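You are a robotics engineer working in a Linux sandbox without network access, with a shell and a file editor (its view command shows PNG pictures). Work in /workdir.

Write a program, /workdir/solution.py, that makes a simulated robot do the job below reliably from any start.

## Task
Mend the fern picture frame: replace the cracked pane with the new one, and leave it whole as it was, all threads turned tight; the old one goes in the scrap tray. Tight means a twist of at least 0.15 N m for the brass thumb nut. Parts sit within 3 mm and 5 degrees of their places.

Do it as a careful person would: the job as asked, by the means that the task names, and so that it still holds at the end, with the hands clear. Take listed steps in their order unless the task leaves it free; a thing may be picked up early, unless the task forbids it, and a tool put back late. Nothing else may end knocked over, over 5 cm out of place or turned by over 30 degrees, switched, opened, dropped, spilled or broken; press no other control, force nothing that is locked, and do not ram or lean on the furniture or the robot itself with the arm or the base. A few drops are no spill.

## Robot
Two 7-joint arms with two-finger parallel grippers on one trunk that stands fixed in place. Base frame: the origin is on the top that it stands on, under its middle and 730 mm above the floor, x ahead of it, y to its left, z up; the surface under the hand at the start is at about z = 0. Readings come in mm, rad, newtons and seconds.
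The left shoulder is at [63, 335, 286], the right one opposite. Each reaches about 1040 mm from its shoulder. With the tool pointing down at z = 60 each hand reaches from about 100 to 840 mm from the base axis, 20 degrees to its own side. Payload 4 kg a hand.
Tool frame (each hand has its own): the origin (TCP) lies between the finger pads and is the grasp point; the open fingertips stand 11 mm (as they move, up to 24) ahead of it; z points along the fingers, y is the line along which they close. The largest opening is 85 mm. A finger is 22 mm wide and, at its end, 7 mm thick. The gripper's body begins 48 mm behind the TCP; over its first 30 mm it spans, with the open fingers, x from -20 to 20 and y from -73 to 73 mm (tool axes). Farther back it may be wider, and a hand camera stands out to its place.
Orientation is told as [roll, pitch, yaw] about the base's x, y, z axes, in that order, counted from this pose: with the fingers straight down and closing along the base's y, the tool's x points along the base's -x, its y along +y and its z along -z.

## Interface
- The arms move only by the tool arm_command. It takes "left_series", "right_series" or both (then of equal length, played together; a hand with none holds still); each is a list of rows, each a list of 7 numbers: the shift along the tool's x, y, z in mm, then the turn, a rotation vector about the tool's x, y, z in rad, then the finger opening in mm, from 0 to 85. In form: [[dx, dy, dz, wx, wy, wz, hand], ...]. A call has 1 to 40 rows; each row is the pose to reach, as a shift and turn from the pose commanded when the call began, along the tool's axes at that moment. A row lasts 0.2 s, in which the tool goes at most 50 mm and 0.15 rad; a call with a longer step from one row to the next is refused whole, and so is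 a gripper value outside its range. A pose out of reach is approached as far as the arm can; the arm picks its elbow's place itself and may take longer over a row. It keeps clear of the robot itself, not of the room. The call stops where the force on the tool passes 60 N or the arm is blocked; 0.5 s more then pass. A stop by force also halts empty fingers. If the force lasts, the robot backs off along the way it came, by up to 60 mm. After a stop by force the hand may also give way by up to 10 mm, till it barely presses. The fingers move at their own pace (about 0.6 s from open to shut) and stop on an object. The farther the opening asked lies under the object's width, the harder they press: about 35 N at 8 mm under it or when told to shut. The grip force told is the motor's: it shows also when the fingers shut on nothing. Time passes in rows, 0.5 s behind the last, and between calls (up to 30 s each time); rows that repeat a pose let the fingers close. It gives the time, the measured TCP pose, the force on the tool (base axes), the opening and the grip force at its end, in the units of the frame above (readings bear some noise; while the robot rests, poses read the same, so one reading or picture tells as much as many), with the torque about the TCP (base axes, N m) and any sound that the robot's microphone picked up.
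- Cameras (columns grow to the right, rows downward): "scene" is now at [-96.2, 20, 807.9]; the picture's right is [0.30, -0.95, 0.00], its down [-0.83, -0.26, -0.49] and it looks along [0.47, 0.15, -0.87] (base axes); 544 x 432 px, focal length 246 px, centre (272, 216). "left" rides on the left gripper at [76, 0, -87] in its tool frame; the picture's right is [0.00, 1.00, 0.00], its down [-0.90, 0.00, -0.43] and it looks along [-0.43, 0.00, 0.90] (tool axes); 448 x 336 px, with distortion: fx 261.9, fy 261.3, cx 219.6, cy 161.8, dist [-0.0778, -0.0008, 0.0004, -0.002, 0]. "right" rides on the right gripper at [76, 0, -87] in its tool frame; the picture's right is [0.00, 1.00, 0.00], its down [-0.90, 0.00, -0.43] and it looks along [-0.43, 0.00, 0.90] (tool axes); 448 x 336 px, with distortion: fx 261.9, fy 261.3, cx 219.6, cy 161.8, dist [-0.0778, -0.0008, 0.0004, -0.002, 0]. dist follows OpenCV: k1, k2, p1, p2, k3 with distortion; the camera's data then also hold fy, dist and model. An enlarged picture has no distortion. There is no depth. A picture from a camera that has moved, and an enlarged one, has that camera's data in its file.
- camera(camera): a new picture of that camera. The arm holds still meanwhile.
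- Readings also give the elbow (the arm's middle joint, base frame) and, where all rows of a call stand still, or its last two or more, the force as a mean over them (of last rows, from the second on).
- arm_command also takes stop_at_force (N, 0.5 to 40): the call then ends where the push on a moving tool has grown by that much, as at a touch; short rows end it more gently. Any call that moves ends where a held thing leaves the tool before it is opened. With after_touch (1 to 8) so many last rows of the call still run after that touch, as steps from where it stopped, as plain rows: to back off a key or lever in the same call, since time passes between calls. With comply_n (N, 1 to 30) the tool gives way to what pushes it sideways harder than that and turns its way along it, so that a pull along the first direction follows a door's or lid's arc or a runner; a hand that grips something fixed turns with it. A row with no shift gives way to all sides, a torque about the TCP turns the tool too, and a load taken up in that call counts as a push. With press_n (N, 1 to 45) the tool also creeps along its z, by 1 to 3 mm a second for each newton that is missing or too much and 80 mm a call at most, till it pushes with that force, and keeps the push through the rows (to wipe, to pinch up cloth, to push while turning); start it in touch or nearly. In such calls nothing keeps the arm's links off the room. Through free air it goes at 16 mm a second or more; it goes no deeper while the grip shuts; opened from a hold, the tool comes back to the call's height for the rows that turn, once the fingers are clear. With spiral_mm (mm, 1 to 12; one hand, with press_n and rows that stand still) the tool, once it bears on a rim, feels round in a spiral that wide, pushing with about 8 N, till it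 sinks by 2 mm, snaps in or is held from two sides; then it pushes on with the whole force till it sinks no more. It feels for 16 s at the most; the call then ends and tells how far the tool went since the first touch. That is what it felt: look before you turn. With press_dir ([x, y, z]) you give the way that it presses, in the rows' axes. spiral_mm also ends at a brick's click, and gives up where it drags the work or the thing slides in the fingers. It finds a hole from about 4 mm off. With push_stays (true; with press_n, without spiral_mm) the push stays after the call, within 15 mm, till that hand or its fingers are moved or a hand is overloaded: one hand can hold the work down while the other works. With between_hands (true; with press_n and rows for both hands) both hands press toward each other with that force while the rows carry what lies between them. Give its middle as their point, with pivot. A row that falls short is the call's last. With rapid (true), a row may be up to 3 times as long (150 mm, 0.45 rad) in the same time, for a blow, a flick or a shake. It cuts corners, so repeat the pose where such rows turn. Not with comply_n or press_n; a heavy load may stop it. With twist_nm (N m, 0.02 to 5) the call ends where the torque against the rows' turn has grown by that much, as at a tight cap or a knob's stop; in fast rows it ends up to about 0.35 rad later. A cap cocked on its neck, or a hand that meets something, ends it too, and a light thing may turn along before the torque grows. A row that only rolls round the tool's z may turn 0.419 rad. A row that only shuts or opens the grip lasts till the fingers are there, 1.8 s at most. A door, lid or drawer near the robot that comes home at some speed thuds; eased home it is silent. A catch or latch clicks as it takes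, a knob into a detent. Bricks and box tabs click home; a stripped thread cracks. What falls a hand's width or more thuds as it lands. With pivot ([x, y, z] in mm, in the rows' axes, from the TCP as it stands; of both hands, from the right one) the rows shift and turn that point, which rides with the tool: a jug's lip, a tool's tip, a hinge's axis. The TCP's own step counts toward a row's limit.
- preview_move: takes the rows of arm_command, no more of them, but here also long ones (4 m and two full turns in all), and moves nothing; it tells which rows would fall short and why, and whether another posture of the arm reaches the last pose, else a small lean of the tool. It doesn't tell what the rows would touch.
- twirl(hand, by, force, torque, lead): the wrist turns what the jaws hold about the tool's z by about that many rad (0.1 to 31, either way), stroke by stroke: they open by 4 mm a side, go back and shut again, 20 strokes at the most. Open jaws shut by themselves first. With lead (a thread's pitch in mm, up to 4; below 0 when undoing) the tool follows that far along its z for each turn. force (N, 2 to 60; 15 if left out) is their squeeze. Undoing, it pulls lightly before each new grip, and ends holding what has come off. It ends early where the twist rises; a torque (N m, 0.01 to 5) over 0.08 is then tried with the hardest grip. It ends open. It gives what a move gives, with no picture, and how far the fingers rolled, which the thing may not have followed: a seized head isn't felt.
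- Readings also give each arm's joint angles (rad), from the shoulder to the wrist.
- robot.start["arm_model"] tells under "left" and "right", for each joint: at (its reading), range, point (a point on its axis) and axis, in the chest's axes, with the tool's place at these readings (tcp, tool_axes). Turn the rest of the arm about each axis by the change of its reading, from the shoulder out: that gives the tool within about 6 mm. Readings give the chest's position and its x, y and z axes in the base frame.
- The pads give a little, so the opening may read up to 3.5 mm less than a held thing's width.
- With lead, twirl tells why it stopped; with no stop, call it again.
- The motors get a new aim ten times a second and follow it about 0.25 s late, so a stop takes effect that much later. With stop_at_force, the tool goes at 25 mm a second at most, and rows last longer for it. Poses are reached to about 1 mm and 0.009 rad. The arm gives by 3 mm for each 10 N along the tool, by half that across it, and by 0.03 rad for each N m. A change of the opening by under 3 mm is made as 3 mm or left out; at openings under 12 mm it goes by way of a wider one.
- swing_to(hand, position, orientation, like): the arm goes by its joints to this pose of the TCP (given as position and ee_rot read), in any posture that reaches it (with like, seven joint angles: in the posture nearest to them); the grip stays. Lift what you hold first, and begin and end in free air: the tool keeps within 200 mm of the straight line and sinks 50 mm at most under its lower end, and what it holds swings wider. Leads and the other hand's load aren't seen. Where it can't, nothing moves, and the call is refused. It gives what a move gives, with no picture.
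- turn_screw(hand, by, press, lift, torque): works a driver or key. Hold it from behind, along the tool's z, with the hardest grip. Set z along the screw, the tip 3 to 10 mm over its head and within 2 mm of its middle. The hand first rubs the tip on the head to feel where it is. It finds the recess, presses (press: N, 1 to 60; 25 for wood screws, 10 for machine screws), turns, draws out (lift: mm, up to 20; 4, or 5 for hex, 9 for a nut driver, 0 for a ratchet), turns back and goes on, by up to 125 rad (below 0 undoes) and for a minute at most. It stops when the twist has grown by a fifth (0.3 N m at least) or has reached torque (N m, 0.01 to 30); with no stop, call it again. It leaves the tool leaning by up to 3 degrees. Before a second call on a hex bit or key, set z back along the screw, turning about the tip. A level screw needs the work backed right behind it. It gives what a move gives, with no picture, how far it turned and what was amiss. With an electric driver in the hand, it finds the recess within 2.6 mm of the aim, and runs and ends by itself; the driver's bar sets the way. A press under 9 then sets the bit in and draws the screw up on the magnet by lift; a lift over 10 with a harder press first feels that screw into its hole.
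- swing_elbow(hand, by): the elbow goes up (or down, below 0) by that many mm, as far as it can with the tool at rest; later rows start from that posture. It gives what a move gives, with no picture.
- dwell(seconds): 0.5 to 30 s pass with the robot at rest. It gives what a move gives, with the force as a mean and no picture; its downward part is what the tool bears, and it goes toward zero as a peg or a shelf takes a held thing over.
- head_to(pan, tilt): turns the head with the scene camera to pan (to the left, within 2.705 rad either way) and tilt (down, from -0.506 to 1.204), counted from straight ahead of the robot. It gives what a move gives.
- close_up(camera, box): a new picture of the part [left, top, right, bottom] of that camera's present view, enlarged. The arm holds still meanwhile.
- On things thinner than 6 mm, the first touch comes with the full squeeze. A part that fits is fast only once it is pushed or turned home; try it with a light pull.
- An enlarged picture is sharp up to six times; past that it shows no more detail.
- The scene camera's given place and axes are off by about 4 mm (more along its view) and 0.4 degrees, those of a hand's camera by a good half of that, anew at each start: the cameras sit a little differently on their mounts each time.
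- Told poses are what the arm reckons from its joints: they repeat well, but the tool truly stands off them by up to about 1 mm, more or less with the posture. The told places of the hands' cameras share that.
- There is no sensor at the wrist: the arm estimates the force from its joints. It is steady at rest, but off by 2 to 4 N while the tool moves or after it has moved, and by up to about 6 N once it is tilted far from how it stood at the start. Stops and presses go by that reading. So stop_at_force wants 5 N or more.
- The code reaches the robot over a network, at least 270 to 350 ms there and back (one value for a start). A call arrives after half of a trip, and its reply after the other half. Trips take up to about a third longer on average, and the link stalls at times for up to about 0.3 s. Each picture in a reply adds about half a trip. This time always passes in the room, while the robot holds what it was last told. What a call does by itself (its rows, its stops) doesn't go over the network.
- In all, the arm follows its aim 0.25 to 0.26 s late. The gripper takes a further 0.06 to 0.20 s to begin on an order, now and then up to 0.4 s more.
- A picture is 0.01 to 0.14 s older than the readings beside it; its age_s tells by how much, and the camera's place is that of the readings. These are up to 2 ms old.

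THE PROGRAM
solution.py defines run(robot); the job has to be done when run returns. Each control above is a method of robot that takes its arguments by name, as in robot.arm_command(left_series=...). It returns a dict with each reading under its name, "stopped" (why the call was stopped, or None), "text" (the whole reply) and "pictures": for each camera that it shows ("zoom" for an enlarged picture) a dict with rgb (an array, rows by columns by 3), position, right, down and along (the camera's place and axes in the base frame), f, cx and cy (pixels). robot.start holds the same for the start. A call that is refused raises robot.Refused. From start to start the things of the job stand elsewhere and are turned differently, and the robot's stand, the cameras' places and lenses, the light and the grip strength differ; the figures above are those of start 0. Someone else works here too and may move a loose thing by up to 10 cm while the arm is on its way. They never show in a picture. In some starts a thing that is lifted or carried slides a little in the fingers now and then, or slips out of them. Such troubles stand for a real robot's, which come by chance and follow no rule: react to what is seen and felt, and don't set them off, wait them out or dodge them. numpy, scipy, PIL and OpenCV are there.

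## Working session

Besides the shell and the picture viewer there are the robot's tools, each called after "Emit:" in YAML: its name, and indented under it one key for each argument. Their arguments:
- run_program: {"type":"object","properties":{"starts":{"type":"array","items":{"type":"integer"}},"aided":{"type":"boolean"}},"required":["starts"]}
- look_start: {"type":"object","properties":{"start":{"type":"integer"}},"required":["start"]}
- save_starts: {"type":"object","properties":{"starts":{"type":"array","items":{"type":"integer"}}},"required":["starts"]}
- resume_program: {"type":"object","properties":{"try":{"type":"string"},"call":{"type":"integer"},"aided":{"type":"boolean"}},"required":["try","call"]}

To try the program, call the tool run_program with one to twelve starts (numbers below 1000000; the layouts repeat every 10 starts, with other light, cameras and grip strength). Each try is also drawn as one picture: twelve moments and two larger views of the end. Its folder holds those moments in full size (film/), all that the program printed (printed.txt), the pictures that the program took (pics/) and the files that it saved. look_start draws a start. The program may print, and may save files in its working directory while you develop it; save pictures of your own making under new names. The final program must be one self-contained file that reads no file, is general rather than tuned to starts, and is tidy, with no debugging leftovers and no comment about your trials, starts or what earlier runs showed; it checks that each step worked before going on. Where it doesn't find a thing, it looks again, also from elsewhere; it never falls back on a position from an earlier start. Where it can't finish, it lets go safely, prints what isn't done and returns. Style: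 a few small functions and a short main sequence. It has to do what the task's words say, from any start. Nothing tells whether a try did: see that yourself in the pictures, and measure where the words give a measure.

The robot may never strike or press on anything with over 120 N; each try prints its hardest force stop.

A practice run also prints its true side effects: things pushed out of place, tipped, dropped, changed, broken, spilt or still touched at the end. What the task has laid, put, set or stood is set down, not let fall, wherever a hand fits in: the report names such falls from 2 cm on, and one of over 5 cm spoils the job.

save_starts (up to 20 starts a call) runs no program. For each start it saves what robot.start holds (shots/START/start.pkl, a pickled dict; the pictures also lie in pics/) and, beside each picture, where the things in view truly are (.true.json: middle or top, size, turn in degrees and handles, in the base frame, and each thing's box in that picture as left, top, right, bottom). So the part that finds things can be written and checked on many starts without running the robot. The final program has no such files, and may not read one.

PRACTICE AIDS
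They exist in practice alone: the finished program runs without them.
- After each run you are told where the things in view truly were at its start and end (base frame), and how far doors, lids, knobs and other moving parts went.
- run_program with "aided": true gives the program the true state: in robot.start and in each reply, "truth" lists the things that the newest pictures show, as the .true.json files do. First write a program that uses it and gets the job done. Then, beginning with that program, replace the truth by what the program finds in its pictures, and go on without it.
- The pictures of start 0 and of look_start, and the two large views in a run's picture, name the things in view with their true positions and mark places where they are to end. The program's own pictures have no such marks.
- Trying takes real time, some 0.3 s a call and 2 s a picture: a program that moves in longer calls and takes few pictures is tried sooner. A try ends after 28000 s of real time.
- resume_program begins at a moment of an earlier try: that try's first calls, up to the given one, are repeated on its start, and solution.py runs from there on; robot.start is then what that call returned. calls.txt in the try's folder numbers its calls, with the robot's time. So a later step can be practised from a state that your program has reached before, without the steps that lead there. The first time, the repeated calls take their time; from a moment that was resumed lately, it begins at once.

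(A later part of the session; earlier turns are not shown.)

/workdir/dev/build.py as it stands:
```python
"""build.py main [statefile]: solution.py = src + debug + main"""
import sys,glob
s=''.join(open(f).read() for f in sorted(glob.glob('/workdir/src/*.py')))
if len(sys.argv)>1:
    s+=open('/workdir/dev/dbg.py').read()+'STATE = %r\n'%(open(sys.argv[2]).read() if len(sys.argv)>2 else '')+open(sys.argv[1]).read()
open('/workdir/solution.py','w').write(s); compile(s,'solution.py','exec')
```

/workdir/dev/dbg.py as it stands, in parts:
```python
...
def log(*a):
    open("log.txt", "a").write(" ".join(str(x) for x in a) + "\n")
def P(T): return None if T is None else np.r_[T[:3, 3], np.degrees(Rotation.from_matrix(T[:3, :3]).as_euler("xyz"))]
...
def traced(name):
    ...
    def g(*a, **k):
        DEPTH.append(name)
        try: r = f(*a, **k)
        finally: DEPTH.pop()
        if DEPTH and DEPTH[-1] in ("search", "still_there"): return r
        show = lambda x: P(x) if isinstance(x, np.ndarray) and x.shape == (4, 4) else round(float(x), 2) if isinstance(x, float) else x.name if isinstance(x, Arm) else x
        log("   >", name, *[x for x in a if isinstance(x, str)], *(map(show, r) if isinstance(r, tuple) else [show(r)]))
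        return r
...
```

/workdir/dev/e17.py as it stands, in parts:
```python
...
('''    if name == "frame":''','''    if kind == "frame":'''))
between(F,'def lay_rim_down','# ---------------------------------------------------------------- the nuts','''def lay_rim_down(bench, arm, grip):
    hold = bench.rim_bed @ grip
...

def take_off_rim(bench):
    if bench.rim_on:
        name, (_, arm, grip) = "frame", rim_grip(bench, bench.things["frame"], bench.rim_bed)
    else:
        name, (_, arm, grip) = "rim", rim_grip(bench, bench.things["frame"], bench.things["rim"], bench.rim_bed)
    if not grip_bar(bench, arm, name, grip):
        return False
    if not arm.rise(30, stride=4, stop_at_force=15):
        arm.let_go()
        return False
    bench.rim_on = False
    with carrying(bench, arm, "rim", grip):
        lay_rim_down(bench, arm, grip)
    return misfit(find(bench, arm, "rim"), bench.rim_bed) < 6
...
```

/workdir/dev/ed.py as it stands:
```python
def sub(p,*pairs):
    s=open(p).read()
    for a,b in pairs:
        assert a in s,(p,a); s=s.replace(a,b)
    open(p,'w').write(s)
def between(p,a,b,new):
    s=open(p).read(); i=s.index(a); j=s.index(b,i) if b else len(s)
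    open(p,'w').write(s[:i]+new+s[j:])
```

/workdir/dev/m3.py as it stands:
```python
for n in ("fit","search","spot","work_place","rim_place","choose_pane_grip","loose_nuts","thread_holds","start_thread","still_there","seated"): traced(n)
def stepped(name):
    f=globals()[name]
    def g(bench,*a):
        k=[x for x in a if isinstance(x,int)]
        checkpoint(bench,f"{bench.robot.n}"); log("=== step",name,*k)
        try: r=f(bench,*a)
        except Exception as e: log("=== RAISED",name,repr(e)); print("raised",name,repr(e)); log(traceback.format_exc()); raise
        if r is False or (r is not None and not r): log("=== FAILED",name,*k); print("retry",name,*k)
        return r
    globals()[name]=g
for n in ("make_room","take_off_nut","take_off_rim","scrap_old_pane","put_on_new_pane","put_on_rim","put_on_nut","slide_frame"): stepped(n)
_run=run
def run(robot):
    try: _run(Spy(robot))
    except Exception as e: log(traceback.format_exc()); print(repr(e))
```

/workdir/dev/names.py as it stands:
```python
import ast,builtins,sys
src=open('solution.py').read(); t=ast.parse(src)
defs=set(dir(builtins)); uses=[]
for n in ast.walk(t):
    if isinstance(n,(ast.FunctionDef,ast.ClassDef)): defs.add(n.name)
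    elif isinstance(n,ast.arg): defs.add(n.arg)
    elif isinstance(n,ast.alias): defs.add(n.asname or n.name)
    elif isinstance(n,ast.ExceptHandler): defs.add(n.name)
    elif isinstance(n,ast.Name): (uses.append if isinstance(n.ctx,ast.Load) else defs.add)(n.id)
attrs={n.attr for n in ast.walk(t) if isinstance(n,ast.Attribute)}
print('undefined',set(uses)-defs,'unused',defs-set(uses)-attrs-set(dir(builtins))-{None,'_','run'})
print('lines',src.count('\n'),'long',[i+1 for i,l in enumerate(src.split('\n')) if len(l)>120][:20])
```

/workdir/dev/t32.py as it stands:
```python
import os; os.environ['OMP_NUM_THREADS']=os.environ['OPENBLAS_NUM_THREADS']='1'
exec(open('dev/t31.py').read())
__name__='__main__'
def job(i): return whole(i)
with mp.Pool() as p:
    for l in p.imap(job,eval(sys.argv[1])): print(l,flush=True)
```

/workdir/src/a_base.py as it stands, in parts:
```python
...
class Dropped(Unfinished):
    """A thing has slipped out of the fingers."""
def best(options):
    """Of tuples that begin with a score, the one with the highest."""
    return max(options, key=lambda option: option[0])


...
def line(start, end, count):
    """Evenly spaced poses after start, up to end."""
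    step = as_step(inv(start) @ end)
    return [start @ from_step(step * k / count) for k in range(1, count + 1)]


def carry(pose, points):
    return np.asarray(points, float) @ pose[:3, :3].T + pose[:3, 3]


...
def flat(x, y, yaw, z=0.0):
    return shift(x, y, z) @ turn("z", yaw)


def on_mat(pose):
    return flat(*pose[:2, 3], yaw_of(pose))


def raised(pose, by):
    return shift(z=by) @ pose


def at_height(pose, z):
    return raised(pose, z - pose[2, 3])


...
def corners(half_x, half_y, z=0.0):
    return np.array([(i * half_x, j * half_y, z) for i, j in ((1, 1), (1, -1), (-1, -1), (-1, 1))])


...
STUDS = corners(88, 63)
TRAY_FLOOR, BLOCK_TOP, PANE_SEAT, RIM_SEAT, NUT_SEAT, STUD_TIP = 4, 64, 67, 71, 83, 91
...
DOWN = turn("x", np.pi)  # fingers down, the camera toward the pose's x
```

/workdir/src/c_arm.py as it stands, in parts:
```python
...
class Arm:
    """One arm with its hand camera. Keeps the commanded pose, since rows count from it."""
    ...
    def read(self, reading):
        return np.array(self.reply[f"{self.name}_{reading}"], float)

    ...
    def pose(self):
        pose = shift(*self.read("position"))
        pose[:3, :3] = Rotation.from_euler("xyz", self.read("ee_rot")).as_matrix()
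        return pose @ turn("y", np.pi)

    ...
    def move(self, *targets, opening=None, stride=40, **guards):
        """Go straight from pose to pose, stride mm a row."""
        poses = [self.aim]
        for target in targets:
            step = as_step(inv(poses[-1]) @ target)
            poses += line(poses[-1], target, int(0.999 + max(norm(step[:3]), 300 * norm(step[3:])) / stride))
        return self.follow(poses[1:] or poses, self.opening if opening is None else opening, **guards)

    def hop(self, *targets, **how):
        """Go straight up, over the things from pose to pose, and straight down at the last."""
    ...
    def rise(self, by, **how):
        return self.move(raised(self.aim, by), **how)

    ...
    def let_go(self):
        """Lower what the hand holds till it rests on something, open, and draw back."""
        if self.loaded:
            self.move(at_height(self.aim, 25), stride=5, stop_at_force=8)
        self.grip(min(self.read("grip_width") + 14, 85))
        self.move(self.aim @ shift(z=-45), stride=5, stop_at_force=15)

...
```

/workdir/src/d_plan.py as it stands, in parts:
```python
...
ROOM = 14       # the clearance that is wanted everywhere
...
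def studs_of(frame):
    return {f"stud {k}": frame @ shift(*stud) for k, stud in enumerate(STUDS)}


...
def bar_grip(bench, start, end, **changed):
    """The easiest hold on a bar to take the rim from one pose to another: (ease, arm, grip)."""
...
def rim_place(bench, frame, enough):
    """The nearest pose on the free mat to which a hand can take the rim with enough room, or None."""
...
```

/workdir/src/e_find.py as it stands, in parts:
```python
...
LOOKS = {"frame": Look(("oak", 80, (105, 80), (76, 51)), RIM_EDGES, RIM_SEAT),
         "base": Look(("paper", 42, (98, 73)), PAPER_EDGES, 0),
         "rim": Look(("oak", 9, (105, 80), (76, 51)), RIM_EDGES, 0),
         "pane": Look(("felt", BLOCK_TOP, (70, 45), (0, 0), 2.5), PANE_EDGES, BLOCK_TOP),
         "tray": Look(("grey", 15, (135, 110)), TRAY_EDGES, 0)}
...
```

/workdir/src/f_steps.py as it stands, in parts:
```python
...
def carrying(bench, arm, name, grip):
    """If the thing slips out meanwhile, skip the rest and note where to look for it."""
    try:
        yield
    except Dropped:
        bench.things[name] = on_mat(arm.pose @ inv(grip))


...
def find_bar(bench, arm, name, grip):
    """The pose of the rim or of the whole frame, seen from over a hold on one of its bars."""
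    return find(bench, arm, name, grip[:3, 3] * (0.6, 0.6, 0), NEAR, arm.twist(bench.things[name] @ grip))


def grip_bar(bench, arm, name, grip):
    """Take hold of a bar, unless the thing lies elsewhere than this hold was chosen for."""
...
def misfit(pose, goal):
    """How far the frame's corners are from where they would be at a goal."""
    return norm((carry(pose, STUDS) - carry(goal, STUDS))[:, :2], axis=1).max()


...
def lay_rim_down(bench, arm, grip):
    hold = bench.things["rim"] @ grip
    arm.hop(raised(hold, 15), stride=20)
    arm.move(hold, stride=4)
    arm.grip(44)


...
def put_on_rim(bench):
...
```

```bash
cd /workdir && python - <<'E'
s=open('dev/e17.py').read()
s=s[:s.index("between(F,'def lay_rim_down'")]+'''
between(D,'def bar_grip','def spots_around',\'\'\'def bar_grip(bench, start, end, **changed):
    """The easiest hold on a bar to take the rim from one pose to another: (ease, arm, grip)."""
    options = []
    for arm, (x, y), yaw in product(bench.arms[::-1], ((0, 66), (0, -66), (91, 0), (-91, 0)), (0, np.pi)):
        grip = flat(x, y, yaw + (np.pi / 2 if x else 0), 26) @ DOWN
        way = [at_height(pose @ grip, arm.CLEAR) for pose in line(start, end, 4)]
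        ease = bench.ease(arm, [start @ grip, *way, end @ grip], frame=None, rim=None)
        for hold in (pose @ grip for pose in (start, end) if pose[2, 3] < RIM_SEAT):
            over_mat = carry(hold, corners(11, 29, 20))[:, 2].min()
            ease = min(ease, bench.ease(arm, [hold], frame=None, rim=None, **changed), 5 * over_mat)
        options.append((min(ease, ROOM if x else 2 * ROOM), arm, grip))
    return best(options)


def rim_grip(bench, frame, place, start=None):
    start = raised(frame, RIM_SEAT) if start is None else start
    return bar_grip(bench, start, place, glass=frame, **studs_of(frame))


\'\'\')
sub(D,("""        self.things, self.rim_on, self.tray_level = {}, True, TRAY_FLOOR""","""        self.things, self.rim_on, self.rim_bed, self.tray_level = {}, True, None, TRAY_FLOOR"""))
between(F,'def lay_rim_down','def put_on_rim',\'\'\'def lay_rim_down(bench, arm, grip):
    hold = bench.rim_bed @ grip
    arm.hop(raised(hold, 15), stride=20)
    arm.move(hold, stride=4)
    arm.grip(44)
    bench.things["rim"] = bench.rim_bed


def lay_rim_aside(bench):
    """Bring the rim to its bed on the mat, from the frame or from wherever it has got to."""
    name = "frame" if bench.rim_on else "rim"
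    _, arm, grip = rim_grip(bench, bench.things["frame"], bench.rim_bed, raised(bench.things[name], LOOKS[name].z))
    if not grip_bar(bench, arm, name, grip):
        return False
    with carrying(bench, arm, "rim", grip):
        if not arm.rise(30, stride=4, stop_at_force=15):
            arm.let_go()
            return False
        lay_rim_down(bench, arm, grip)
    bench.rim_on = False
    return misfit(find_bar(bench, arm, "rim", grip), bench.rim_bed) < 8


\'\'\')
sub(F,("""def put_on_rim(bench):
""","""def put_on_rim(bench):
    if misfit(bench.things["rim"], bench.rim_bed) > 10 and not lay_rim_aside(bench):
        return False
"""),
("""        bench.things[name] = on_mat(arm.pose @ inv(grip))""","""        bench.things[name] = raised(on_mat(arm.pose @ inv(grip)), RIM_SEAT)"""),
("""norm((carry(pose, STUDS) - carry(goal, STUDS))[:, :2], axis=1).max()""","""norm(carry(pose, STUDS) - carry(goal, STUDS), axis=1).max()"""),
("take_off_rim","lay_rim_aside"),
("""        bench.things["rim"] = rim_place(bench, bench.things["frame"], enough)
        if bench.things["rim"] is not None:""","""        bench.things["rim"] = bench.rim_bed = rim_place(bench, bench.things["frame"], enough)
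        if bench.rim_bed is not None:"""))
'''
open('dev/e17.py','w').write(s)
E
python dev/e17.py && sed -i 's/take_off_rim/lay_rim_aside/' dev/m3.py && python dev/build.py && python dev/names.py; grep -n "recognise(" src/*.py
cat > dev/m7.py <<'E'
exec_m3=None
E
python - <<'E'
s=open('/workdir/dev/m3.py').read()
s=s.replace('"seated"):','"seated","nut_attitude","nut_place","nut_approach","fallen_rim","recognise","bar_grip_"[:0] or "change_grip"):').replace('"bar_grip_"[:0] or ','')
s+='''
QUOTA={"take_off_nut":2,"lay_rim_aside":2,"put_on_rim":2,"put_on_nut":2}
NOW=[None]; RNG=[]
def mark(name):
    f=globals()[name]
    def g(bench,*a):
        if not RNG: RNG.append(np.random.default_rng(int(abs(bench.things["frame"][0,3])*1000)))
        outer=NOW[0]; NOW[0]=outer or name
        try: return f(bench,*a)
        finally: NOW[0]=outer
    globals()[name]=g
for n in QUOTA: mark(n)
_play=Arm.play
def play(s,rows,**g):
    rows=np.array(rows,float)
    if s.loaded and QUOTA.get(NOW[0]) and not g and len(rows)>3 and norm(rows[-1,:3])>20 and rows[:,6].max()<=s.opening and RNG[0].random()<(.45 if "rim" in NOW[0] else .15)*(1 if norm(rows[-1,:2])>20 else .3):
        QUOTA[NOW[0]]-=1; n=RNG[0].integers(1,len(rows)); o=s.opening
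        _play(s,rows[:n]); _play(s,[[0]*6+[s.read("grip_width")+8]]); _play(s,[[0]*6+[o]])
        log("=== DROP",NOW[0],P(s.pose)); print("drop",NOW[0],s.robot.n); raise Dropped("test")
    return _play(s,rows,**g)
Arm.play=play
_print=print
def print(*a):
    if a[0] not in ("retry","SLIP/heard at call"): _print(*a)
'''
open('/workdir/dev/m7.py','w').write(s)
s=open('/workdir/dev/dbg.py').read()
s=s.replace('("search", "still_there")','("search", "still_there", "fallen_rim")')
open('/workdir/dev/dbg.py','w').write(s)
E
python dev/build.py dev/m7.py; timeout 570 python dev/t32.py 'range(10)' | cut -c1-100
```

```text
undefined set() unused {'__init__'}
lines 1326 long [784]
src/e_find.py:26:def recognise(picture, look, expected):
src/e_find.py:73:        pose = recognise(picture, look, expected)
src/f_steps.py:328:    frame = recognise(watcher.look(carry(frame, corners(125, 100, 42))), LOOKS["base"], frame)
0 slide [0. 0.] 10 e28 lvl14 rim [120. 145.] r e16 q1.9 r230,280 r460,230 r430,60 r160,140 [r 335,15
1 slide [15.  0.] 30 e28 lvl14 rim [135. 145.] r e10 q1.8 r200,350 l420,300 r430,130 r150,120 [r 335
2 slide [45. 15.] 20 e28 lvl14 rim [105. 145.] r e9 q1.6 r180,280 l420,300 r410,120 r130,130 [l 335,
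3 slide [-30. -15.] -20 e28 lvl14 rim [405. 415.] l e14 q9.0 r230,310 r420,260 r430,80 r190,80 [r 33
4 slide [105.  15.] 20 e28 lvl14 rim [135. 145.] r e11 q1.7 r200,320 r420,260 r430,110 r150,110 [r 3
5 slide [105.   0.] 0 e28 lvl14 rim [ 75. 130.] r e10 q1.4 r170,260 r420,260 r420,110 r190,40 [r 460
6 slide [30.  0.] 20 e28 lvl14 rim [390. 115.] r e14 q0.4 r140,150 r240,170 l340,-100 r370,-40 [r 23
7 slide [105.  15.] -40 e14 lvl14 rim [120. 175.] r e9 q1.6 l410,420 l480,340 r400,130 r220,320 [r 1
8 slide [60. 15.] 20 e28 lvl14 rim [120. 175.] r e17 q1.7 l410,420 l470,380 r440,180 r290,140 [l 335
9 slide [45.  0.] 10 e28 lvl14 rim [405. -20.] r e14 q0.2 r190,130 r270,130 r390,-50 l130,-150 [l 21
```

Emit:
run_program:
  starts: [70,71,72,73,74,75,76,77,78,79]
  aided: true

```text
start 70: the program ran to its end; ended at 2164 s after 600 calls; force stops 0; side effects: none; picture: runs/020_start70/film.png
truly, at the start (base frame, mm): fern picture middle [329.0, 172.0, 46.0], turned -111.0 degrees; new pane middle [239.0, 457.0, 66.0], turned -104.0 degrees; oak rim middle [329.0, 172.0, 77.0], turned -111.0 degrees; brass thumb nut middle [301.0, 276.0, 90.0], turned -111.0 degrees; brass thumb nut middle [239.0, 112.0, 90.0], turned -111.0 degrees; brass thumb nut middle [419.0, 232.0, 90.0], turned -111.0 degrees; brass thumb nut middle [357.0, 67.0, 90.0], turned -111.0 degrees; cracked pane middle [329.0, 172.0, 69.0], turned -111.0 degrees; scrap top [319.0, -119.0, 4.0], turned -82.0 degrees; easel leaflet middle [637.0, 431.0, 133.0], turned -90.0 degrees; scrap tray middle [319.0, -119.0, 15.0], turned -82.0 degrees; glazing leaflet middle [603.0, -83.0, 133.0], turned -93.0 degrees; felted block middle [239.0, 457.0, 32.0], turned -104.0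 degrees
truly, at the end (base frame, mm): fern picture middle [329.0, 173.0, 46.0], turned -111.0 degrees; new pane middle [329.0, 173.0, 69.0], turned -110.0 degrees; oak rim middle [329.0, 173.0, 77.0], turned -111.0 degrees; brass thumb nut middle [302.0, 278.0, 90.0], turned 52.0 degrees; brass thumb nut middle [239.0, 113.0, 90.0], turned 18.0 degrees; brass thumb nut middle [419.0, 233.0, 90.0], turned 60.0 degrees; brass thumb nut middle [357.0, 68.0, 90.0], turned 64.0 degrees; cracked pane middle [321.0, -143.0, 6.0], turned 98.0 degrees; scrap top [319.0, -121.0, 4.0], turned -82.0 degrees; shipping label middle [183.0, 761.0, 75.0], turned -90.0 degrees; red team shirt middle [316.0, -389.0, 35.0], its own corners (two of the hem, then the upper outer ends) [[236.0, -383.0, 2.0], [315.0, -363.0, 1.0], [334.0, -487.0, 1.0], [256.0, -316.0, 3.0]], the middle of its top edge [408.0, -441.0, 2.0], 18% lying open; glazing leaflet middle [603.0, -83.0, 133.0], turned -93.0 degrees; scrap tray middle [319.0, -121.0, 15.0], turned -82.0 degrees
drop lay_rim_aside 208
drop put_on_nut 457
drop put_on_nut 507

start 71: the program ran to its end; ended at 773 s after 251 calls; force stops 0; side effects: none; picture: runs/020_start71/film.png
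truly, at the start (base frame, mm): fern picture middle [291.0, 217.0, 46.0], turned -117.0 degrees; new pane middle [312.0, 544.0, 66.0], turned -93.0 degrees; oak rim middle [291.0, 217.0, 77.0], turned -117.0 degrees; brass thumb nut middle [275.0, 324.0, 90.0], turned -117.0 degrees; brass thumb nut middle [195.0, 168.0, 90.0], turned -117.0 degrees; brass thumb nut middle [387.0, 267.0, 90.0], turned -117.0 degrees; brass thumb nut middle [307.0, 110.0, 90.0], turned -117.0 degrees; cracked pane middle [291.0, 217.0, 69.0], turned -117.0 degrees; scrap top [334.0, -97.0, 4.0], turned -117.0 degrees; easel leaflet middle [637.0, 431.0, 133.0], turned -90.0 degrees; glazing leaflet middle [631.0, -40.0, 133.0], turned -89.0 degrees; felted block middle [312.0, 544.0, 32.0], turned -93.0 degrees; scrap tray middle [334.0, -97.0, 15.0], turned -117.0 degrees
truly, at the end (base frame, mm): fern picture middle [307.0, 215.0, 46.0], turned -86.0 degrees; new pane middle [312.0, 544.0, 66.0], turned -93.0 degrees; oak rim middle [91.0, 130.0, 6.0], turned -26.0 degrees; brass thumb nut middle [201.0, 350.0, 8.0], turned -102.0 degrees; brass thumb nut middle [250.0, 60.0, 8.0], turned -161.0 degrees; brass thumb nut middle [420.0, 300.0, 8.0], turned -26.0 degrees; cracked pane middle [324.0, -119.0, 6.0], turned 63.0 degrees; scrap top [333.0, -100.0, 4.0], turned -117.0 degrees; scrap tray middle [333.0, -100.0, 15.0], turned -117.0 degrees; glazing leaflet middle [631.0, -40.0, 133.0], turned -89.0 degrees; red team shirt middle [316.0, -389.0, 35.0], its own corners (two of the hem, then the upper outer ends) [[236.0, -383.0, 2.0], [315.0, -363.0, 1.0], [334.0, -487.0, 1.0], [256.0, -316.0, 3.0]], the middle of its top edge [408.0, -441.0, 2.0], 18% lying open
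raised scrap_old_pane Unfinished('the cracked pane does not lie in the tray')
Stopped: the cracked pane does not lie in the tray. Not done: lay the cracked pane in the scrap tray; put the new pane on; put the rim on; turn nut 1 on tight; turn nut 2 on tight; turn nut 3 on tight; turn nut 4 on tight; slide the frame back.

start 72: the program ran to its end; ended at 1289 s after 501 calls; force stops 0; side effects: none; picture: runs/020_start72/film.png
truly, at the start (base frame, mm): fern picture middle [253.0, 218.0, 46.0], turned -111.0 degrees; new pane middle [286.0, 538.0, 66.0], turned -95.0 degrees; oak rim middle [253.0, 218.0, 77.0], turned -111.0 degrees; brass thumb nut middle [227.0, 323.0, 90.0], turned -111.0 degrees; brass thumb nut middle [162.0, 159.0, 90.0], turned -111.0 degrees; brass thumb nut middle [344.0, 277.0, 90.0], turned -111.0 degrees; brass thumb nut middle [280.0, 113.0, 90.0], turned -111.0 degrees; cracked pane middle [253.0, 218.0, 69.0], turned -111.0 degrees; scrap top [331.0, -53.0, 4.0], turned -91.0 degrees; felted block middle [286.0, 538.0, 32.0], turned -95.0 degrees; easel leaflet middle [637.0, 431.0, 133.0], turned -90.0 degrees; scrap tray middle [331.0, -53.0, 15.0], turned -91.0 degrees; glazing leaflet middle [554.0, -122.0, 133.0], turned -90.0 degrees; shipping label middle [183.0, 761.0, 75.0], turned -90.0 degrees; label feeder middle [209.0, 761.0, 38.0], turned -90.0 degrees
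truly, at the end (base frame, mm): fern picture middle [301.0, 233.0, 46.0], turned -92.0 degrees; new pane middle [286.0, 538.0, 66.0], turned -95.0 degrees; oak rim middle [252.0, 38.0, 32.0], turned -2.0 degrees; brass thumb nut middle [420.0, 119.0, 8.0], turned -177.0 degrees; brass thumb nut middle [182.0, 170.0, 8.0], turned -81.0 degrees; brass thumb nut middle [421.0, 300.0, 8.0], turned -46.0 degrees; brass thumb nut middle [420.0, 180.0, 8.0], turned -102.0 degrees; cracked pane middle [301.0, 234.0, 69.0], turned -92.0 degrees; scrap top [331.0, -53.0, 4.0], turned -91.0 degrees; scrap tray middle [331.0, -53.0, 15.0], turned -91.0 degrees; glazing leaflet middle [554.0, -122.0, 133.0], turned -90.0 degrees; shipping label middle [183.0, 761.0, 75.0], turned -90.0 degrees; label feeder middle [209.0, 761.0, 38.0], turned -90.0 degrees
drop take_off_nut 88
drop take_off_nut 159
drop lay_rim_aside 345
drop lay_rim_aside 387
Stopped: a step failed again and again. Not done: take the rim off; lay the cracked pane in the scrap tray; put the new pane on; put the rim on; turn nut 1 on tight; turn nut 2 on tight; turn nut 3 on tight; turn nut 4 on tight; slide the frame back.

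start 73: the program ran to its end; ended at 2101 s after 565 calls; force stops 0; side effects: none; picture: runs/020_start73/film.png
truly, at the start (base frame, mm): fern picture middle [331.0, 185.0, 46.0], turned -66.0 degrees; new pane middle [221.0, 462.0, 66.0], turned -87.0 degrees; oak rim middle [331.0, 185.0, 77.0], turned -66.0 degrees; brass thumb nut middle [237.0, 239.0, 90.0], turned -66.0 degrees; brass thumb nut middle [310.0, 79.0, 90.0], turned -66.0 degrees; brass thumb nut middle [352.0, 291.0, 90.0], turned -66.0 degrees; brass thumb nut middle [424.0, 131.0, 90.0], turned -66.0 degrees; cracked pane middle [331.0, 185.0, 69.0], turned -66.0 degrees; scrap top [308.0, -119.0, 4.0], turned -78.0 degrees; easel leaflet middle [637.0, 431.0, 133.0], turned -90.0 degrees; glazing leaflet middle [599.0, -54.0, 133.0], turned -88.0 degrees; scrap tray middle [308.0, -119.0, 15.0], turned -78.0 degrees; felted block middle [221.0, 462.0, 32.0], turned -87.0 degrees
truly, at the end (base frame, mm): fern picture middle [330.0, 186.0, 46.0], turned -65.0 degrees; new pane middle [330.0, 185.0, 69.0], turned -65.0 degrees; oak rim middle [331.0, 186.0, 77.0], turned -65.0 degrees; brass thumb nut middle [236.0, 240.0, 90.0], turned 109.0 degrees; brass thumb nut middle [310.0, 80.0, 90.0], turned 92.0 degrees; brass thumb nut middle [350.0, 293.0, 90.0], turned -25.0 degrees; brass thumb nut middle [424.0, 133.0, 90.0], turned 94.0 degrees; cracked pane middle [313.0, -142.0, 6.0], turned 102.0 degrees; scrap top [308.0, -121.0, 4.0], turned -78.0 degrees; shipping label middle [183.0, 761.0, 75.0], turned -90.0 degrees; red team shirt middle [316.0, -389.0, 35.0], its own corners (two of the hem, then the upper outer ends) [[236.0, -383.0, 2.0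], [315.0, -363.0, 1.0], [334.0, -487.0, 1.0], [256.0, -316.0, 3.0]], the middle of its top edge [408.0, -441.0, 2.0], 18% lying open; scrap tray middle [308.0, -121.0, 15.0], turned -78.0 degrees; glazing leaflet middle [599.0, -54.0, 133.0], turned -88.0 degrees
drop take_off_nut 122
drop lay_rim_aside 224
drop put_on_rim 323
drop put_on_rim 357

start 74: the program ran to its end; ended at 705 s after 222 calls; force stops 0; side effects: none; picture: runs/020_start74/film.png
truly, at the start (base frame, mm): fern picture middle [200.0, 172.0, 46.0], turned -104.0 degrees; new pane middle [281.0, 525.0, 66.0], turned -61.0 degrees; oak rim middle [200.0, 172.0, 77.0], turned -104.0 degrees; brass thumb nut middle [159.0, 272.0, 90.0], turned -104.0 degrees; brass thumb nut middle [118.0, 101.0, 90.0], turned -104.0 degrees; brass thumb nut middle [282.0, 242.0, 90.0], turned -104.0 degrees; brass thumb nut middle [240.0, 71.0, 90.0], turned -104.0 degrees; cracked pane middle [200.0, 172.0, 69.0], turned -104.0 degrees; scrap top [321.0, -101.0, 4.0], turned -90.0 degrees; felted block middle [281.0, 525.0, 32.0], turned -61.0 degrees; easel leaflet middle [637.0, 431.0, 133.0], turned -90.0 degrees; scrap tray middle [321.0, -101.0, 15.0], turned -90.0 degrees; shipping label middle [183.0, 761.0, 75.0], turned -90.0 degrees; glazing leaflet middle [586.0, -143.0, 133.0], turned -77.0 degrees; label feeder middle [209.0, 761.0, 38.0], turned -90.0 degrees
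truly, at the end (base frame, mm): fern picture middle [290.0, 173.0, 46.0], turned -84.0 degrees; new pane middle [281.0, 525.0, 66.0], turned -61.0 degrees; oak rim middle [290.0, 173.0, 77.0], turned -84.0 degrees; brass thumb nut middle [220.0, 310.0, 8.0], turned 10.0 degrees; brass thumb nut middle [257.0, 67.0, 91.0], turned 66.0 degrees; brass thumb nut middle [419.0, 111.0, 8.0], turned 34.0 degrees; cracked pane middle [290.0, 173.0, 69.0], turned -84.0 degrees; scrap top [321.0, -101.0, 4.0], turned -90.0 degrees; felted block middle [281.0, 525.0, 32.0], turned -61.0 degrees; red team shirt middle [316.0, -389.0, 35.0], its own corners (two of the hem, then the upper outer ends) [[236.0, -383.0, 2.0], [315.0, -363.0, 1.0], [334.0, -487.0, 1.0], [256.0, -316.0, 3.0]], the middle of its top edge [408.0, -441.0, 2.0], 18% lying open; glazing leaflet middle [586.0, -143.0, 133.0], turned -77.0 degrees
drop take_off_nut 191
raised take_off_nut Unfinished('the left arm did not get through')
Stopped: the left arm did not get through. Not done: take nut 4 off; take the rim off; lay the cracked pane in the scrap tray; put the new pane on; put the rim on; turn nut 1 on tight; turn nut 2 on tight; turn nut 3 on tight; turn nut 4 on tight; slide the frame back.

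start 75: the program ran to its end; ended at 1862 s after 448 calls; force stops 0; side effects: none; picture: runs/020_start75/film.png
truly, at the start (base frame, mm): fern picture middle [192.0, 193.0, 46.0], turned -88.0 degrees; new pane middle [271.0, 465.0, 66.0], turned -75.0 degrees; oak rim middle [192.0, 193.0, 77.0], turned -88.0 degrees; brass thumb nut middle [127.0, 279.0, 90.0], turned -88.0 degrees; brass thumb nut middle [132.0, 103.0, 90.0], turned -88.0 degrees; brass thumb nut middle [253.0, 283.0, 90.0], turned -88.0 degrees; brass thumb nut middle [258.0, 107.0, 90.0], turned -88.0 degrees; cracked pane middle [192.0, 193.0, 69.0], turned -88.0 degrees; scrap top [287.0, -112.0, 4.0], turned -108.0 degrees; red team shirt middle [316.0, -389.0, 35.0], its own corners (two of the hem, then the upper outer ends) [[236.0, -383.0, 2.0], [315.0, -363.0, 1.0], [334.0, -487.0, 1.0], [256.0, -316.0, 3.0]], the middle of its top edge [409.0, -441.0, 2.0], 18% lying open; felted block middle [271.0, 465.0, 32.0], turned -75.0 degrees; easel leaflet middle [637.0, 431.0, 133.0], turned -90.0 degrees; glazing leaflet middle [621.0, -24.0, 133.0], turned -86.0 degrees; scrap tray middle [287.0, -112.0, 15.0], turned -108.0 degrees
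truly, at the end (base frame, mm): fern picture middle [190.0, 193.0, 46.0], turned -88.0 degrees; new pane middle [189.0, 193.0, 69.0], turned -88.0 degrees; oak rim middle [190.0, 192.0, 77.0], turned -88.0 degrees; brass thumb nut middle [124.0, 278.0, 90.0], turned 99.0 degrees; brass thumb nut middle [131.0, 102.0, 90.0], turned 59.0 degrees; brass thumb nut middle [250.0, 283.0, 90.0], turned 97.0 degrees; brass thumb nut middle [257.0, 107.0, 90.0], turned 88.0 degrees; cracked pane middle [278.0, -134.0, 6.0], turned 72.0 degrees; scrap top [286.0, -115.0, 4.0], turned -108.0 degrees; red team shirt middle [316.0, -389.0, 35.0], its own corners (two of the hem, then the upper outer ends) [[236.0, -383.0, 2.0], [315.0, -363.0, 1.0], [334.0, -487.0, 1.0], [256.0, -316.0, 3.0]], the middle of its top edge [409.0, -441.0, 2.0], 18% lying open; label feeder middle [209.0, 761.0, 38.0], turned -90.0 degrees; scrap tray middle [286.0, -115.0, 15.0], turned -108.0 degrees
drop take_off_nut 84

start 76: the program ran to its end; ended at 1412 s after 444 calls; force stops 0; side effects: none; picture: runs/020_start76/film.png
truly, at the start (base frame, mm): fern picture middle [196.0, 20.0, 46.0], turned -99.0 degrees; new pane middle [235.0, 339.0, 66.0], turned -98.0 degrees; oak rim middle [196.0, 20.0, 77.0], turned -99.0 degrees; brass thumb nut middle [147.0, 117.0, 90.0], turned -99.0 degrees; brass thumb nut middle [120.0, -57.0, 90.0], turned -99.0 degrees; brass thumb nut middle [271.0, 98.0, 90.0], turned -99.0 degrees; brass thumb nut middle [245.0, -76.0, 90.0], turned -99.0 degrees; cracked pane middle [196.0, 20.0, 69.0], turned -99.0 degrees; scrap top [285.0, -275.0, 4.0], turned -88.0 degrees; glazing leaflet middle [557.0, -205.0, 133.0],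 turned -85.0 degrees; scrap tray middle [285.0, -275.0, 15.0], turned -88.0 degrees; easel leaflet middle [587.0, 281.0, 133.0], turned -90.0 degrees; red team shirt middle [266.0, -539.0, 35.0], its own corners (two of the hem, then the upper outer ends) [[186.0, -533.0, 2.0], [265.0, -513.0, 1.0], [284.0, -637.0, 1.0], [206.0, -466.0, 3.0]], the middle of its top edge [358.0, -591.0, 2.0], 18% lying open
truly, at the end (base frame, mm): fern picture middle [228.0, 15.0, 46.0], turned -77.0 degrees; new pane middle [229.0, 14.0, 69.0], turned -78.0 degrees; oak rim middle [229.0, 14.0, 77.0], turned -78.0 degrees; brass thumb nut middle [148.0, 87.0, 90.0], turned -109.0 degrees; brass thumb nut middle [360.0, -98.0, 8.0], turned -90.0 degrees; brass thumb nut middle [249.0, 172.0, 8.0], turned 41.0 degrees; brass thumb nut middle [309.0, -108.0, 8.0], turned -22.0 degrees; cracked pane middle [284.0, -300.0, 6.0], turned 92.0 degrees; scrap top [284.0, -279.0, 4.0], turned -88.0 degrees; felted block middle [235.0, 339.0, 32.0], turned -98.0 degrees; shipping label middle [133.0, 611.0, 75.0], turned -90.0 degrees; scrap tray middle [284.0, -279.0, 15.0], turned -88.0 degrees; label feeder middle [159.0, 611.0, 38.0], turned -90.0 degrees
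drop take_off_nut 82
drop take_off_nut 255
drop lay_rim_aside 328
drop put_on_rim 408
raised put_on_nut Refused('row 2 steps farther than a row can; nothing moved')
Stopped: row 2 steps farther than a row can; nothing moved. Not done: turn nut 1 on tight; turn nut 2 on tight; turn nut 3 on tight; turn nut 4 on tight; slide the frame back.

start 77: the program ran to its end; ended at 1850 s after 429 calls; force stops 0; side effects: none; picture: runs/020_start77/film.png
truly, at the start (base frame, mm): fern picture middle [231.0, 278.0, 46.0], turned -68.0 degrees; new pane middle [281.0, 627.0, 66.0], turned -67.0 degrees; oak rim middle [231.0, 278.0, 77.0], turned -68.0 degrees; brass thumb nut middle [140.0, 336.0, 90.0], turned -68.0 degrees; brass thumb nut middle [205.0, 172.0, 90.0], turned -68.0 degrees; brass thumb nut middle [256.0, 383.0, 90.0], turned -68.0 degrees; brass thumb nut middle [322.0, 219.0, 90.0], turned -68.0 degrees; cracked pane middle [231.0, 278.0, 69.0], turned -68.0 degrees; scrap top [306.0, -23.0, 4.0], turned -70.0 degrees; red team shirt middle [316.0, -289.0, 35.0], its own corners (two of the hem, then the upper outer ends) [[236.0, -283.0, 2.0], [315.0, -263.0, 1.0], [334.0, -387.0, 1.0], [256.0, -216.0, 3.0]], the middle of its top edge [409.0, -341.0, 2.0], 18% lying open; felted block middle [281.0, 627.0, 32.0], turned -67.0 degrees; easel leaflet middle [637.0, 531.0, 133.0], turned -90.0 degrees; glazing leaflet middle [573.0, 55.0, 133.0], turned -90.0 degrees; scrap tray middle [306.0, -23.0, 15.0], turned -70.0 degrees; shipping label middle [183.0, 861.0, 75.0], turned -90.0 degrees; label feeder middle [209.0, 861.0, 38.0], turned -90.0 degrees
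truly, at the end (base frame, mm): fern picture middle [232.0, 279.0, 46.0], turned -68.0 degrees; new pane middle [232.0, 279.0, 69.0], turned -68.0 degrees; oak rim middle [231.0, 279.0, 77.0], turned -68.0 degrees; brass thumb nut middle [140.0, 337.0, 90.0], turned 98.0 degrees; brass thumb nut middle [206.0, 174.0, 90.0], turned 105.0 degrees; brass thumb nut middle [257.0, 384.0, 90.0], turned 52.0 degrees; brass thumb nut middle [323.0, 221.0, 90.0], turned 96.0 degrees; cracked pane middle [314.0, -45.0, 6.0], turned 110.0 degrees; scrap top [306.0, -25.0, 4.0], turned -70.0 degrees; red team shirt middle [316.0, -289.0, 35.0], its own corners (two of the hem, then the upper outer ends) [[236.0, -283.0, 2.0], [315.0, -263.0, 1.0], [334.0, -387.0, 1.0], [256.0, -216.0, 3.0]], the middle of its top edge [409.0, -341.0, 2.0], 18% lying open; shipping label middle [183.0, 861.0, 75.0], turned -90.0 degrees; felted block middle [281.0, 627.0, 32.0], turned -67.0 degrees; label feeder middle [209.0, 861.0, 38.0], turned -90.0 degrees
drop put_on_rim 287

start 78: the program ran to its end; ended at 535 s after 197 calls; force stops 0; side effects: none; picture: runs/020_start78/film.png
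truly, at the start (base frame, mm): fern picture middle [279.0, 266.0, 46.0], turned -119.0 degrees; new pane middle [302.0, 625.0, 66.0], turned -60.0 degrees; oak rim middle [279.0, 266.0, 77.0], turned -119.0 degrees; brass thumb nut middle [267.0, 373.0, 90.0], turned -119.0 degrees; brass thumb nut middle [182.0, 220.0, 90.0], turned -119.0 degrees; brass thumb nut middle [377.0, 312.0, 90.0], turned -119.0 degrees; brass thumb nut middle [292.0, 158.0, 90.0], turned -119.0 degrees; cracked pane middle [279.0, 266.0, 69.0], turned -119.0 degrees; scrap top [312.0, -39.0, 4.0], turned -83.0 degrees; glazing leaflet middle [603.0, 85.0, 133.0], turned -87.0 degrees; scrap tray middle [312.0, -39.0, 15.0], turned -83.0 degrees; felted block middle [302.0, 625.0, 32.0], turned -60.0 degrees; easel leaflet middle [637.0, 531.0, 133.0], turned -90.0 degrees
truly, at the end (base frame, mm): fern picture middle [310.0, 250.0, 46.0], turned -79.0 degrees; new pane middle [302.0, 625.0, 66.0], turned -60.0 degrees; oak rim middle [310.0, 250.0, 77.0], turned -79.0 degrees; brass thumb nut middle [129.0, 200.0, 8.0], turned -127.0 degrees; brass thumb nut middle [265.0, 152.0, 90.0], turned -79.0 degrees; brass thumb nut middle [321.0, 355.0, 91.0], turned -4.0 degrees; brass thumb nut middle [389.0, 176.0, 90.0], turned -79.0 degrees; cracked pane middle [310.0, 250.0, 69.0], turned -79.0 degrees; scrap top [312.0, -39.0, 4.0], turned -83.0 degrees; felted block middle [302.0, 625.0, 32.0], turned -60.0 degrees; shipping label middle [183.0, 861.0, 75.0], turned -90.0 degrees; label feeder middle [209.0, 861.0, 38.0], turned -90.0 degrees; easel leaflet middle [637.0, 531.0, 133.0], turned -90.0 degrees; red team shirt middle [316.0, -289.0, 35.0], its own corners (two of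 the hem, then the upper outer ends) [[236.0, -283.0, 2.0], [315.0, -263.0, 1.0], [334.0, -387.0, 1.0], [256.0, -216.0, 3.0]], the middle of its top edge [409.0, -341.0, 2.0], 18% lying open
drop take_off_nut 94
drop take_off_nut 144
raised take_off_nut Unfinished("can't find a nut")
Stopped: can't find a nut. Not done: take nut 2 off; take nut 3 off; take nut 4 off; take the rim off; lay the cracked pane in the scrap tray; put the new pane on; put the rim on; turn nut 1 on tight; turn nut 2 on tight; turn nut 3 on tight; turn nut 4 on tight; slide the frame back.

start 79: the program ran to its end; ended at 2216 s after 604 calls; force stops 0; side effects: none; picture: runs/020_start79/film.png
truly, at the start (base frame, mm): fern picture middle [183.0, -13.0, 46.0], turned -104.0 degrees; new pane middle [280.0, 277.0, 66.0], turned -112.0 degrees; oak rim middle [183.0, -13.0, 77.0], turned -104.0 degrees; brass thumb nut middle [144.0, 88.0, 90.0], turned -104.0 degrees; brass thumb nut middle [100.0, -82.0, 90.0], turned -104.0 degrees; brass thumb nut middle [266.0, 57.0, 90.0], turned -104.0 degrees; brass thumb nut middle [222.0, -114.0, 90.0], turned -104.0 degrees; cracked pane middle [183.0, -13.0, 69.0], turned -104.0 degrees; scrap top [315.0, -300.0, 4.0], turned -71.0 degrees; easel leaflet middle [637.0, 231.0, 133.0], turned -90.0 degrees; red team shirt middle [316.0, -589.0, 35.0], its own corners (two of the hem, then the upper outer ends) [[236.0, -583.0, 2.0], [315.0, -563.0, 1.0], [334.0, -687.0, 1.0], [256.0, -516.0, 3.0]], the middle of its top edge [408.0, -641.0, 2.0], 18% lying open; glazing leaflet middle [608.0, -266.0, 133.0], turned -92.0 degrees; felted block middle [280.0, 277.0, 32.0], turned -112.0 degrees; scrap tray middle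 [315.0, -300.0, 15.0], turned -71.0 degrees
truly, at the end (base frame, mm): 
drop take_off_nut 122
drop take_off_nut 134
drop put_on_nut 418
drop put_on_nut 430
```

```bash
cd /workdir; ./lq 020_71 244 251 150; echo; ./lq 020_76 436 444 200; grep -A14 "RAISED" runs/020_start76/log.txt | grep "File" | cut -c1-80; echo; ./lq 020_74 191 222 140 | grep -v "^ T"; grep -h -A3 "> recognise" runs/020*/log.txt | grep -A0 "search" | cut -c1-80 | head -30
```

```text
244 swing r 0 t 762.1 [318.5,-109.3,400.1] [1.0,1.5,-0.7] [-0.35,0.2,-0.08] 60.4 0.0 
245 r 4 t 763.8 [370.5,-65.6,290.0] [0.1,1.3,0.1] [-0.2,0.08,-0.08] 85.2 0.2 
 > fit 1.0 [333.5 -99.02 1.9 0. 0. 63.13]
 > recognise [333.5 -99.02 0. 0. 0. 63.13]
 > search 0.56 [ 323.41 -118.83 4. 0. 0. 63.17]
=== RAISED scrap_old_pane Unfinished('the cracked pane does not lie in the tray')
<run_path>.Unfinished: the cracked pane does not lie in the tray
248 l 1 t 766.8 [59.8,669.6,399.6] [0.7,-0.4,-1.8] [0.04,0.04,0.02] 85.2 0.1 
249 l 9 sf=15 t 769.4 [59.3,669.7,445.3] [0.0,0.3,-1.8] [-0.1,-0.05,-0.08] 85.2 0.1 
250 r 1 t 770.4 [370.4,-66.0,290.0] [-0.3,1.5,0.1] [-0.31,0.03,-0.07] 85.2 0.0 
251 r 9 sf=15 t 773.0 [370.2,-66.5,335.4] [1.1,1.6,-0.4] [-0.31,0.2,-0.09] 85.2 0.1 

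436 r 11 t 1361.5 [147.8,86.5,112.8] [0.3,0.2,0.4] [-0.08,0.03,0.01] 34.0 0.1 
437 twirl r 0 by=8 force=25 torque=0.25 lead=1.0 t 1380.6 [148.9,85.3,112.6] [0.8,0.7,0.6] [-0.16,0.17,-0.05] 34.0 0.1 the twist at the wrist rose to the torque asked for ['fingers rolled: 4.346', 'st
 T nut [148. 87. 90.] -107.0 0
438 r 11 t 1384.2 [149.1,86.3,113.2] [-0.4,-1.7,1.5] [0.09,-0.12,-0.02] 34.0 0.1 
439 twirl r 0 by=4 force=25 torque=0.25 lead=1.0 t 1404.3 [148.0,87.5,112.4] [0.0,0.0,0.3] [-0.18,0.08,0.05] 34.4 0.0 ['fingers rolled: 3.997', 'strokes: 3']
440 arm_command REFUSED row 2 steps farther than a row can; nothing moved
=== RAISED put_on_nut Refused('row 2 steps farther than a row can; nothing moved')
Refused: row 2 steps farther than a row can; nothing moved
441 l 1 t 1405.7 [60.1,670.5,400.2] [0.7,-0.4,-0.6] [0.22,0.18,0.0] 85.2 0.0 
442 l 9 sf=15 t 1408.3 [60.3,670.4,445.1] [0.5,-0.8,-0.8] [0.21,0.18,-0.04] 85.2 0.1 
443 r 1 t 1409.5 [148.0,87.6,112.4] [0.1,-0.3,0.4] [-0.13,0.09,0.07] 48.4 0.1 
444 r 9 sf=15 t 1412.1 [149.0,86.7,157.9] [-0.7,0.0,0.5] [-0.12,-0.07,-0.04] 48.4 0.0 
  File "solution.py", line 1400, in g
  File "solution.py", line 1182, in put_on_nut
  File "solution.py", line 1113, in tighten
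  File "solution.py", line 1065, in roll
  File "solution.py", line 1429, in play

191 l 1 t 634.7 [257.2,67.1,160.8] [-3.2,0.4,-0.3] [-0.33,-0.55,0.1] 11.9 0.1 
=== DROP take_off_nut [257.2 67.1 160.8 179.89 -0.11 63.92]
=== FAILED take_off_nut 3
=== step take_off_nut 3
192 l 18 t 639.2 [320.1,67.0,161.2] [-0.2,1.0,-0.4] [-0.14,-0.08,0.01] 85.1 0.1 
193 l 8 t 641.6 [256.8,67.3,160.8] [-0.2,1.7,-2.1] [-0.41,-0.15,0.0] 85.1 0.1 
 > loose_nuts []
195 l 7 t 644.6 [271.0,63.5,400.9] [-1.9,0.5,0.6] [-0.23,-0.29,0.16] 84.8 0.0 
196 swing l 0 t 652.1 [60.1,669.9,400.1] [-2.1,-0.4,-3.2] [0.1,-0.41,0.07] 85.1 0.0 
197 camera scene
 > loose_nuts [array([296.9 , 72.51, 0. ]), array([229.84, 282.74, 0. ])]
199 swing l 0 t 660.7 [289.8,79.9,400.4] [-0.8,1.0,-0.6] [-0.06,-0.16,0.11] 85.1 0.0 
200 l 7 t 662.9 [296.6,72.5,159.9] [-2.9,0.9,0.2] [-0.22,-0.56,0.18] 85.1 0.1 
 > loose_nuts []
202 l 9 t 666.2 [319.7,177.4,160.3] [-1.2,-0.3,-0.4] [0.03,-0.36,0.01] 85.1 0.1 
203 l 10 t 669.3 [229.1,282.5,159.7] [-1.9,-0.1,-0.4] [-0.03,-0.54,0.26] 85.1 0.1 
 > loose_nuts []
205 l 11 t 673.0 [320.3,144.0,220.2] [-2.2,0.4,-0.5] [-0.11,-0.41,0.12] 85.1 0.2 
206 l 4 t 674.7 [328.1,5.4,279.4] [-2.4,-0.9,-0.2] [0.04,-0.46,0.12] 84.8 0.1 
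 > loose_nuts []
208 l 1 t 676.8 [320.4,2.7,280.0] [-1.7,-0.6,-0.3] [0.23,-0.29,0.09] 85.1 0.0 
209 l 4 t 678.6 [197.1,-0.5,280.7] [-2.1,-0.1,0.6] [0.0,-0.41,0.18] 85.1 0.0 
 > loose_nuts [array([278.56, 104.19, 71. ])]
211 l 4 t 681.5 [320.5,51.6,234.1] [-1.3,-0.4,-1.7] [-0.06,-0.3,0.3] 85.1 0.0 
212 l 21 t 686.5 [278.6,104.5,188.2] [-1.5,-0.7,1.6] [0.05,-0.34,0.1] 85.1 0.1 
 > loose_nuts []
214 l 20 t 692.0 [320.3,119.1,233.9] [-1.6,-0.7,-0.3] [0.01,-0.29,0.1] 85.1 0.0 
215 l 2 t 693.3 [336.3,134.2,280.4] [-1.2,-1.0,0.3] [0.05,-0.24,-0.01] 85.1 0.0 
 > loose_nuts [array([198.73, 307.81, 0. ])]
217 l 3 t 695.8 [320.1,221.3,219.6] [-2.4,0.6,-0.1] [-0.03,-0.62,0.07] 85.1 0.0 
218 l 5 t 697.9 [211.4,298.7,166.4] [-1.1,-1.2,0.3] [0.04,-0.25,0.2] 85.1 0.1 ['left hand out of reach, approached as far as the arm can: ro
=== RAISED take_off_nut Unfinished('the left arm did not get through')
<run_path>.Unfinished: the left arm did not get through
219 l 1 t 698.9 [211.3,298.6,166.3] [-1.3,-1.1,0.3] [0.04,-0.27,0.19] 85.1 0.1 
220 l 9 sf=15 t 701.6 [211.3,298.9,210.9] [-2.1,0.4,0.2] [0.01,-0.32,0.03] 85.1 0.0 
221 r 1 t 702.6 [398.0,-297.5,399.8] [2.0,0.2,-0.1] [-0.12,0.45,0.15] 85.1 0.1 
222 r 9 sf=15 t 705.3 [398.3,-297.5,445.5] [0.0,-1.0,-2.4] [0.16,0.12,-0.06] 85.1 0.1 
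   > search 0.88 [ 320.83 -144.74    4.      0.      0.     97.55]
--
   > search 0.96 [330.52 165.87 115.4    0.06   7.29  79.33]
--
   > search 0.56 [ 323.41 -118.83    4.      0.      0.     63.17]
--
   > search 0.99 [ 313.14 -141.24    4.      0.      0.    102.25]
--
   > search 0.96 [298.2  169.49 115.54   0.3    7.   115.26]
--
   > search 0.78 [ 276.58 -135.88    4.      0.      0.     71.94]
--
   > search 0.94 [297.9  194.67 115.17   0.38   6.94  91.7 ]
--
   > search 1.0 [ 283.49 -301.32    4.      0.      0.     91.56]
--
   > search 0.96 [229.19  19.01 116.1   -0.03   6.79 101.18]
--
   > search 0.99 [314.39 -44.65   4.     0.     0.   110.55]
--
   > search 0.97 [319.38 298.38 114.94   0.29   7.44  72.42]
--
   > search 1.0 [ 322.17 -319.36    4.      0.      0.    109.33]
--
   > search 0.97 [232.61 -14.53 115.35  -0.53   6.81  86.19]
```

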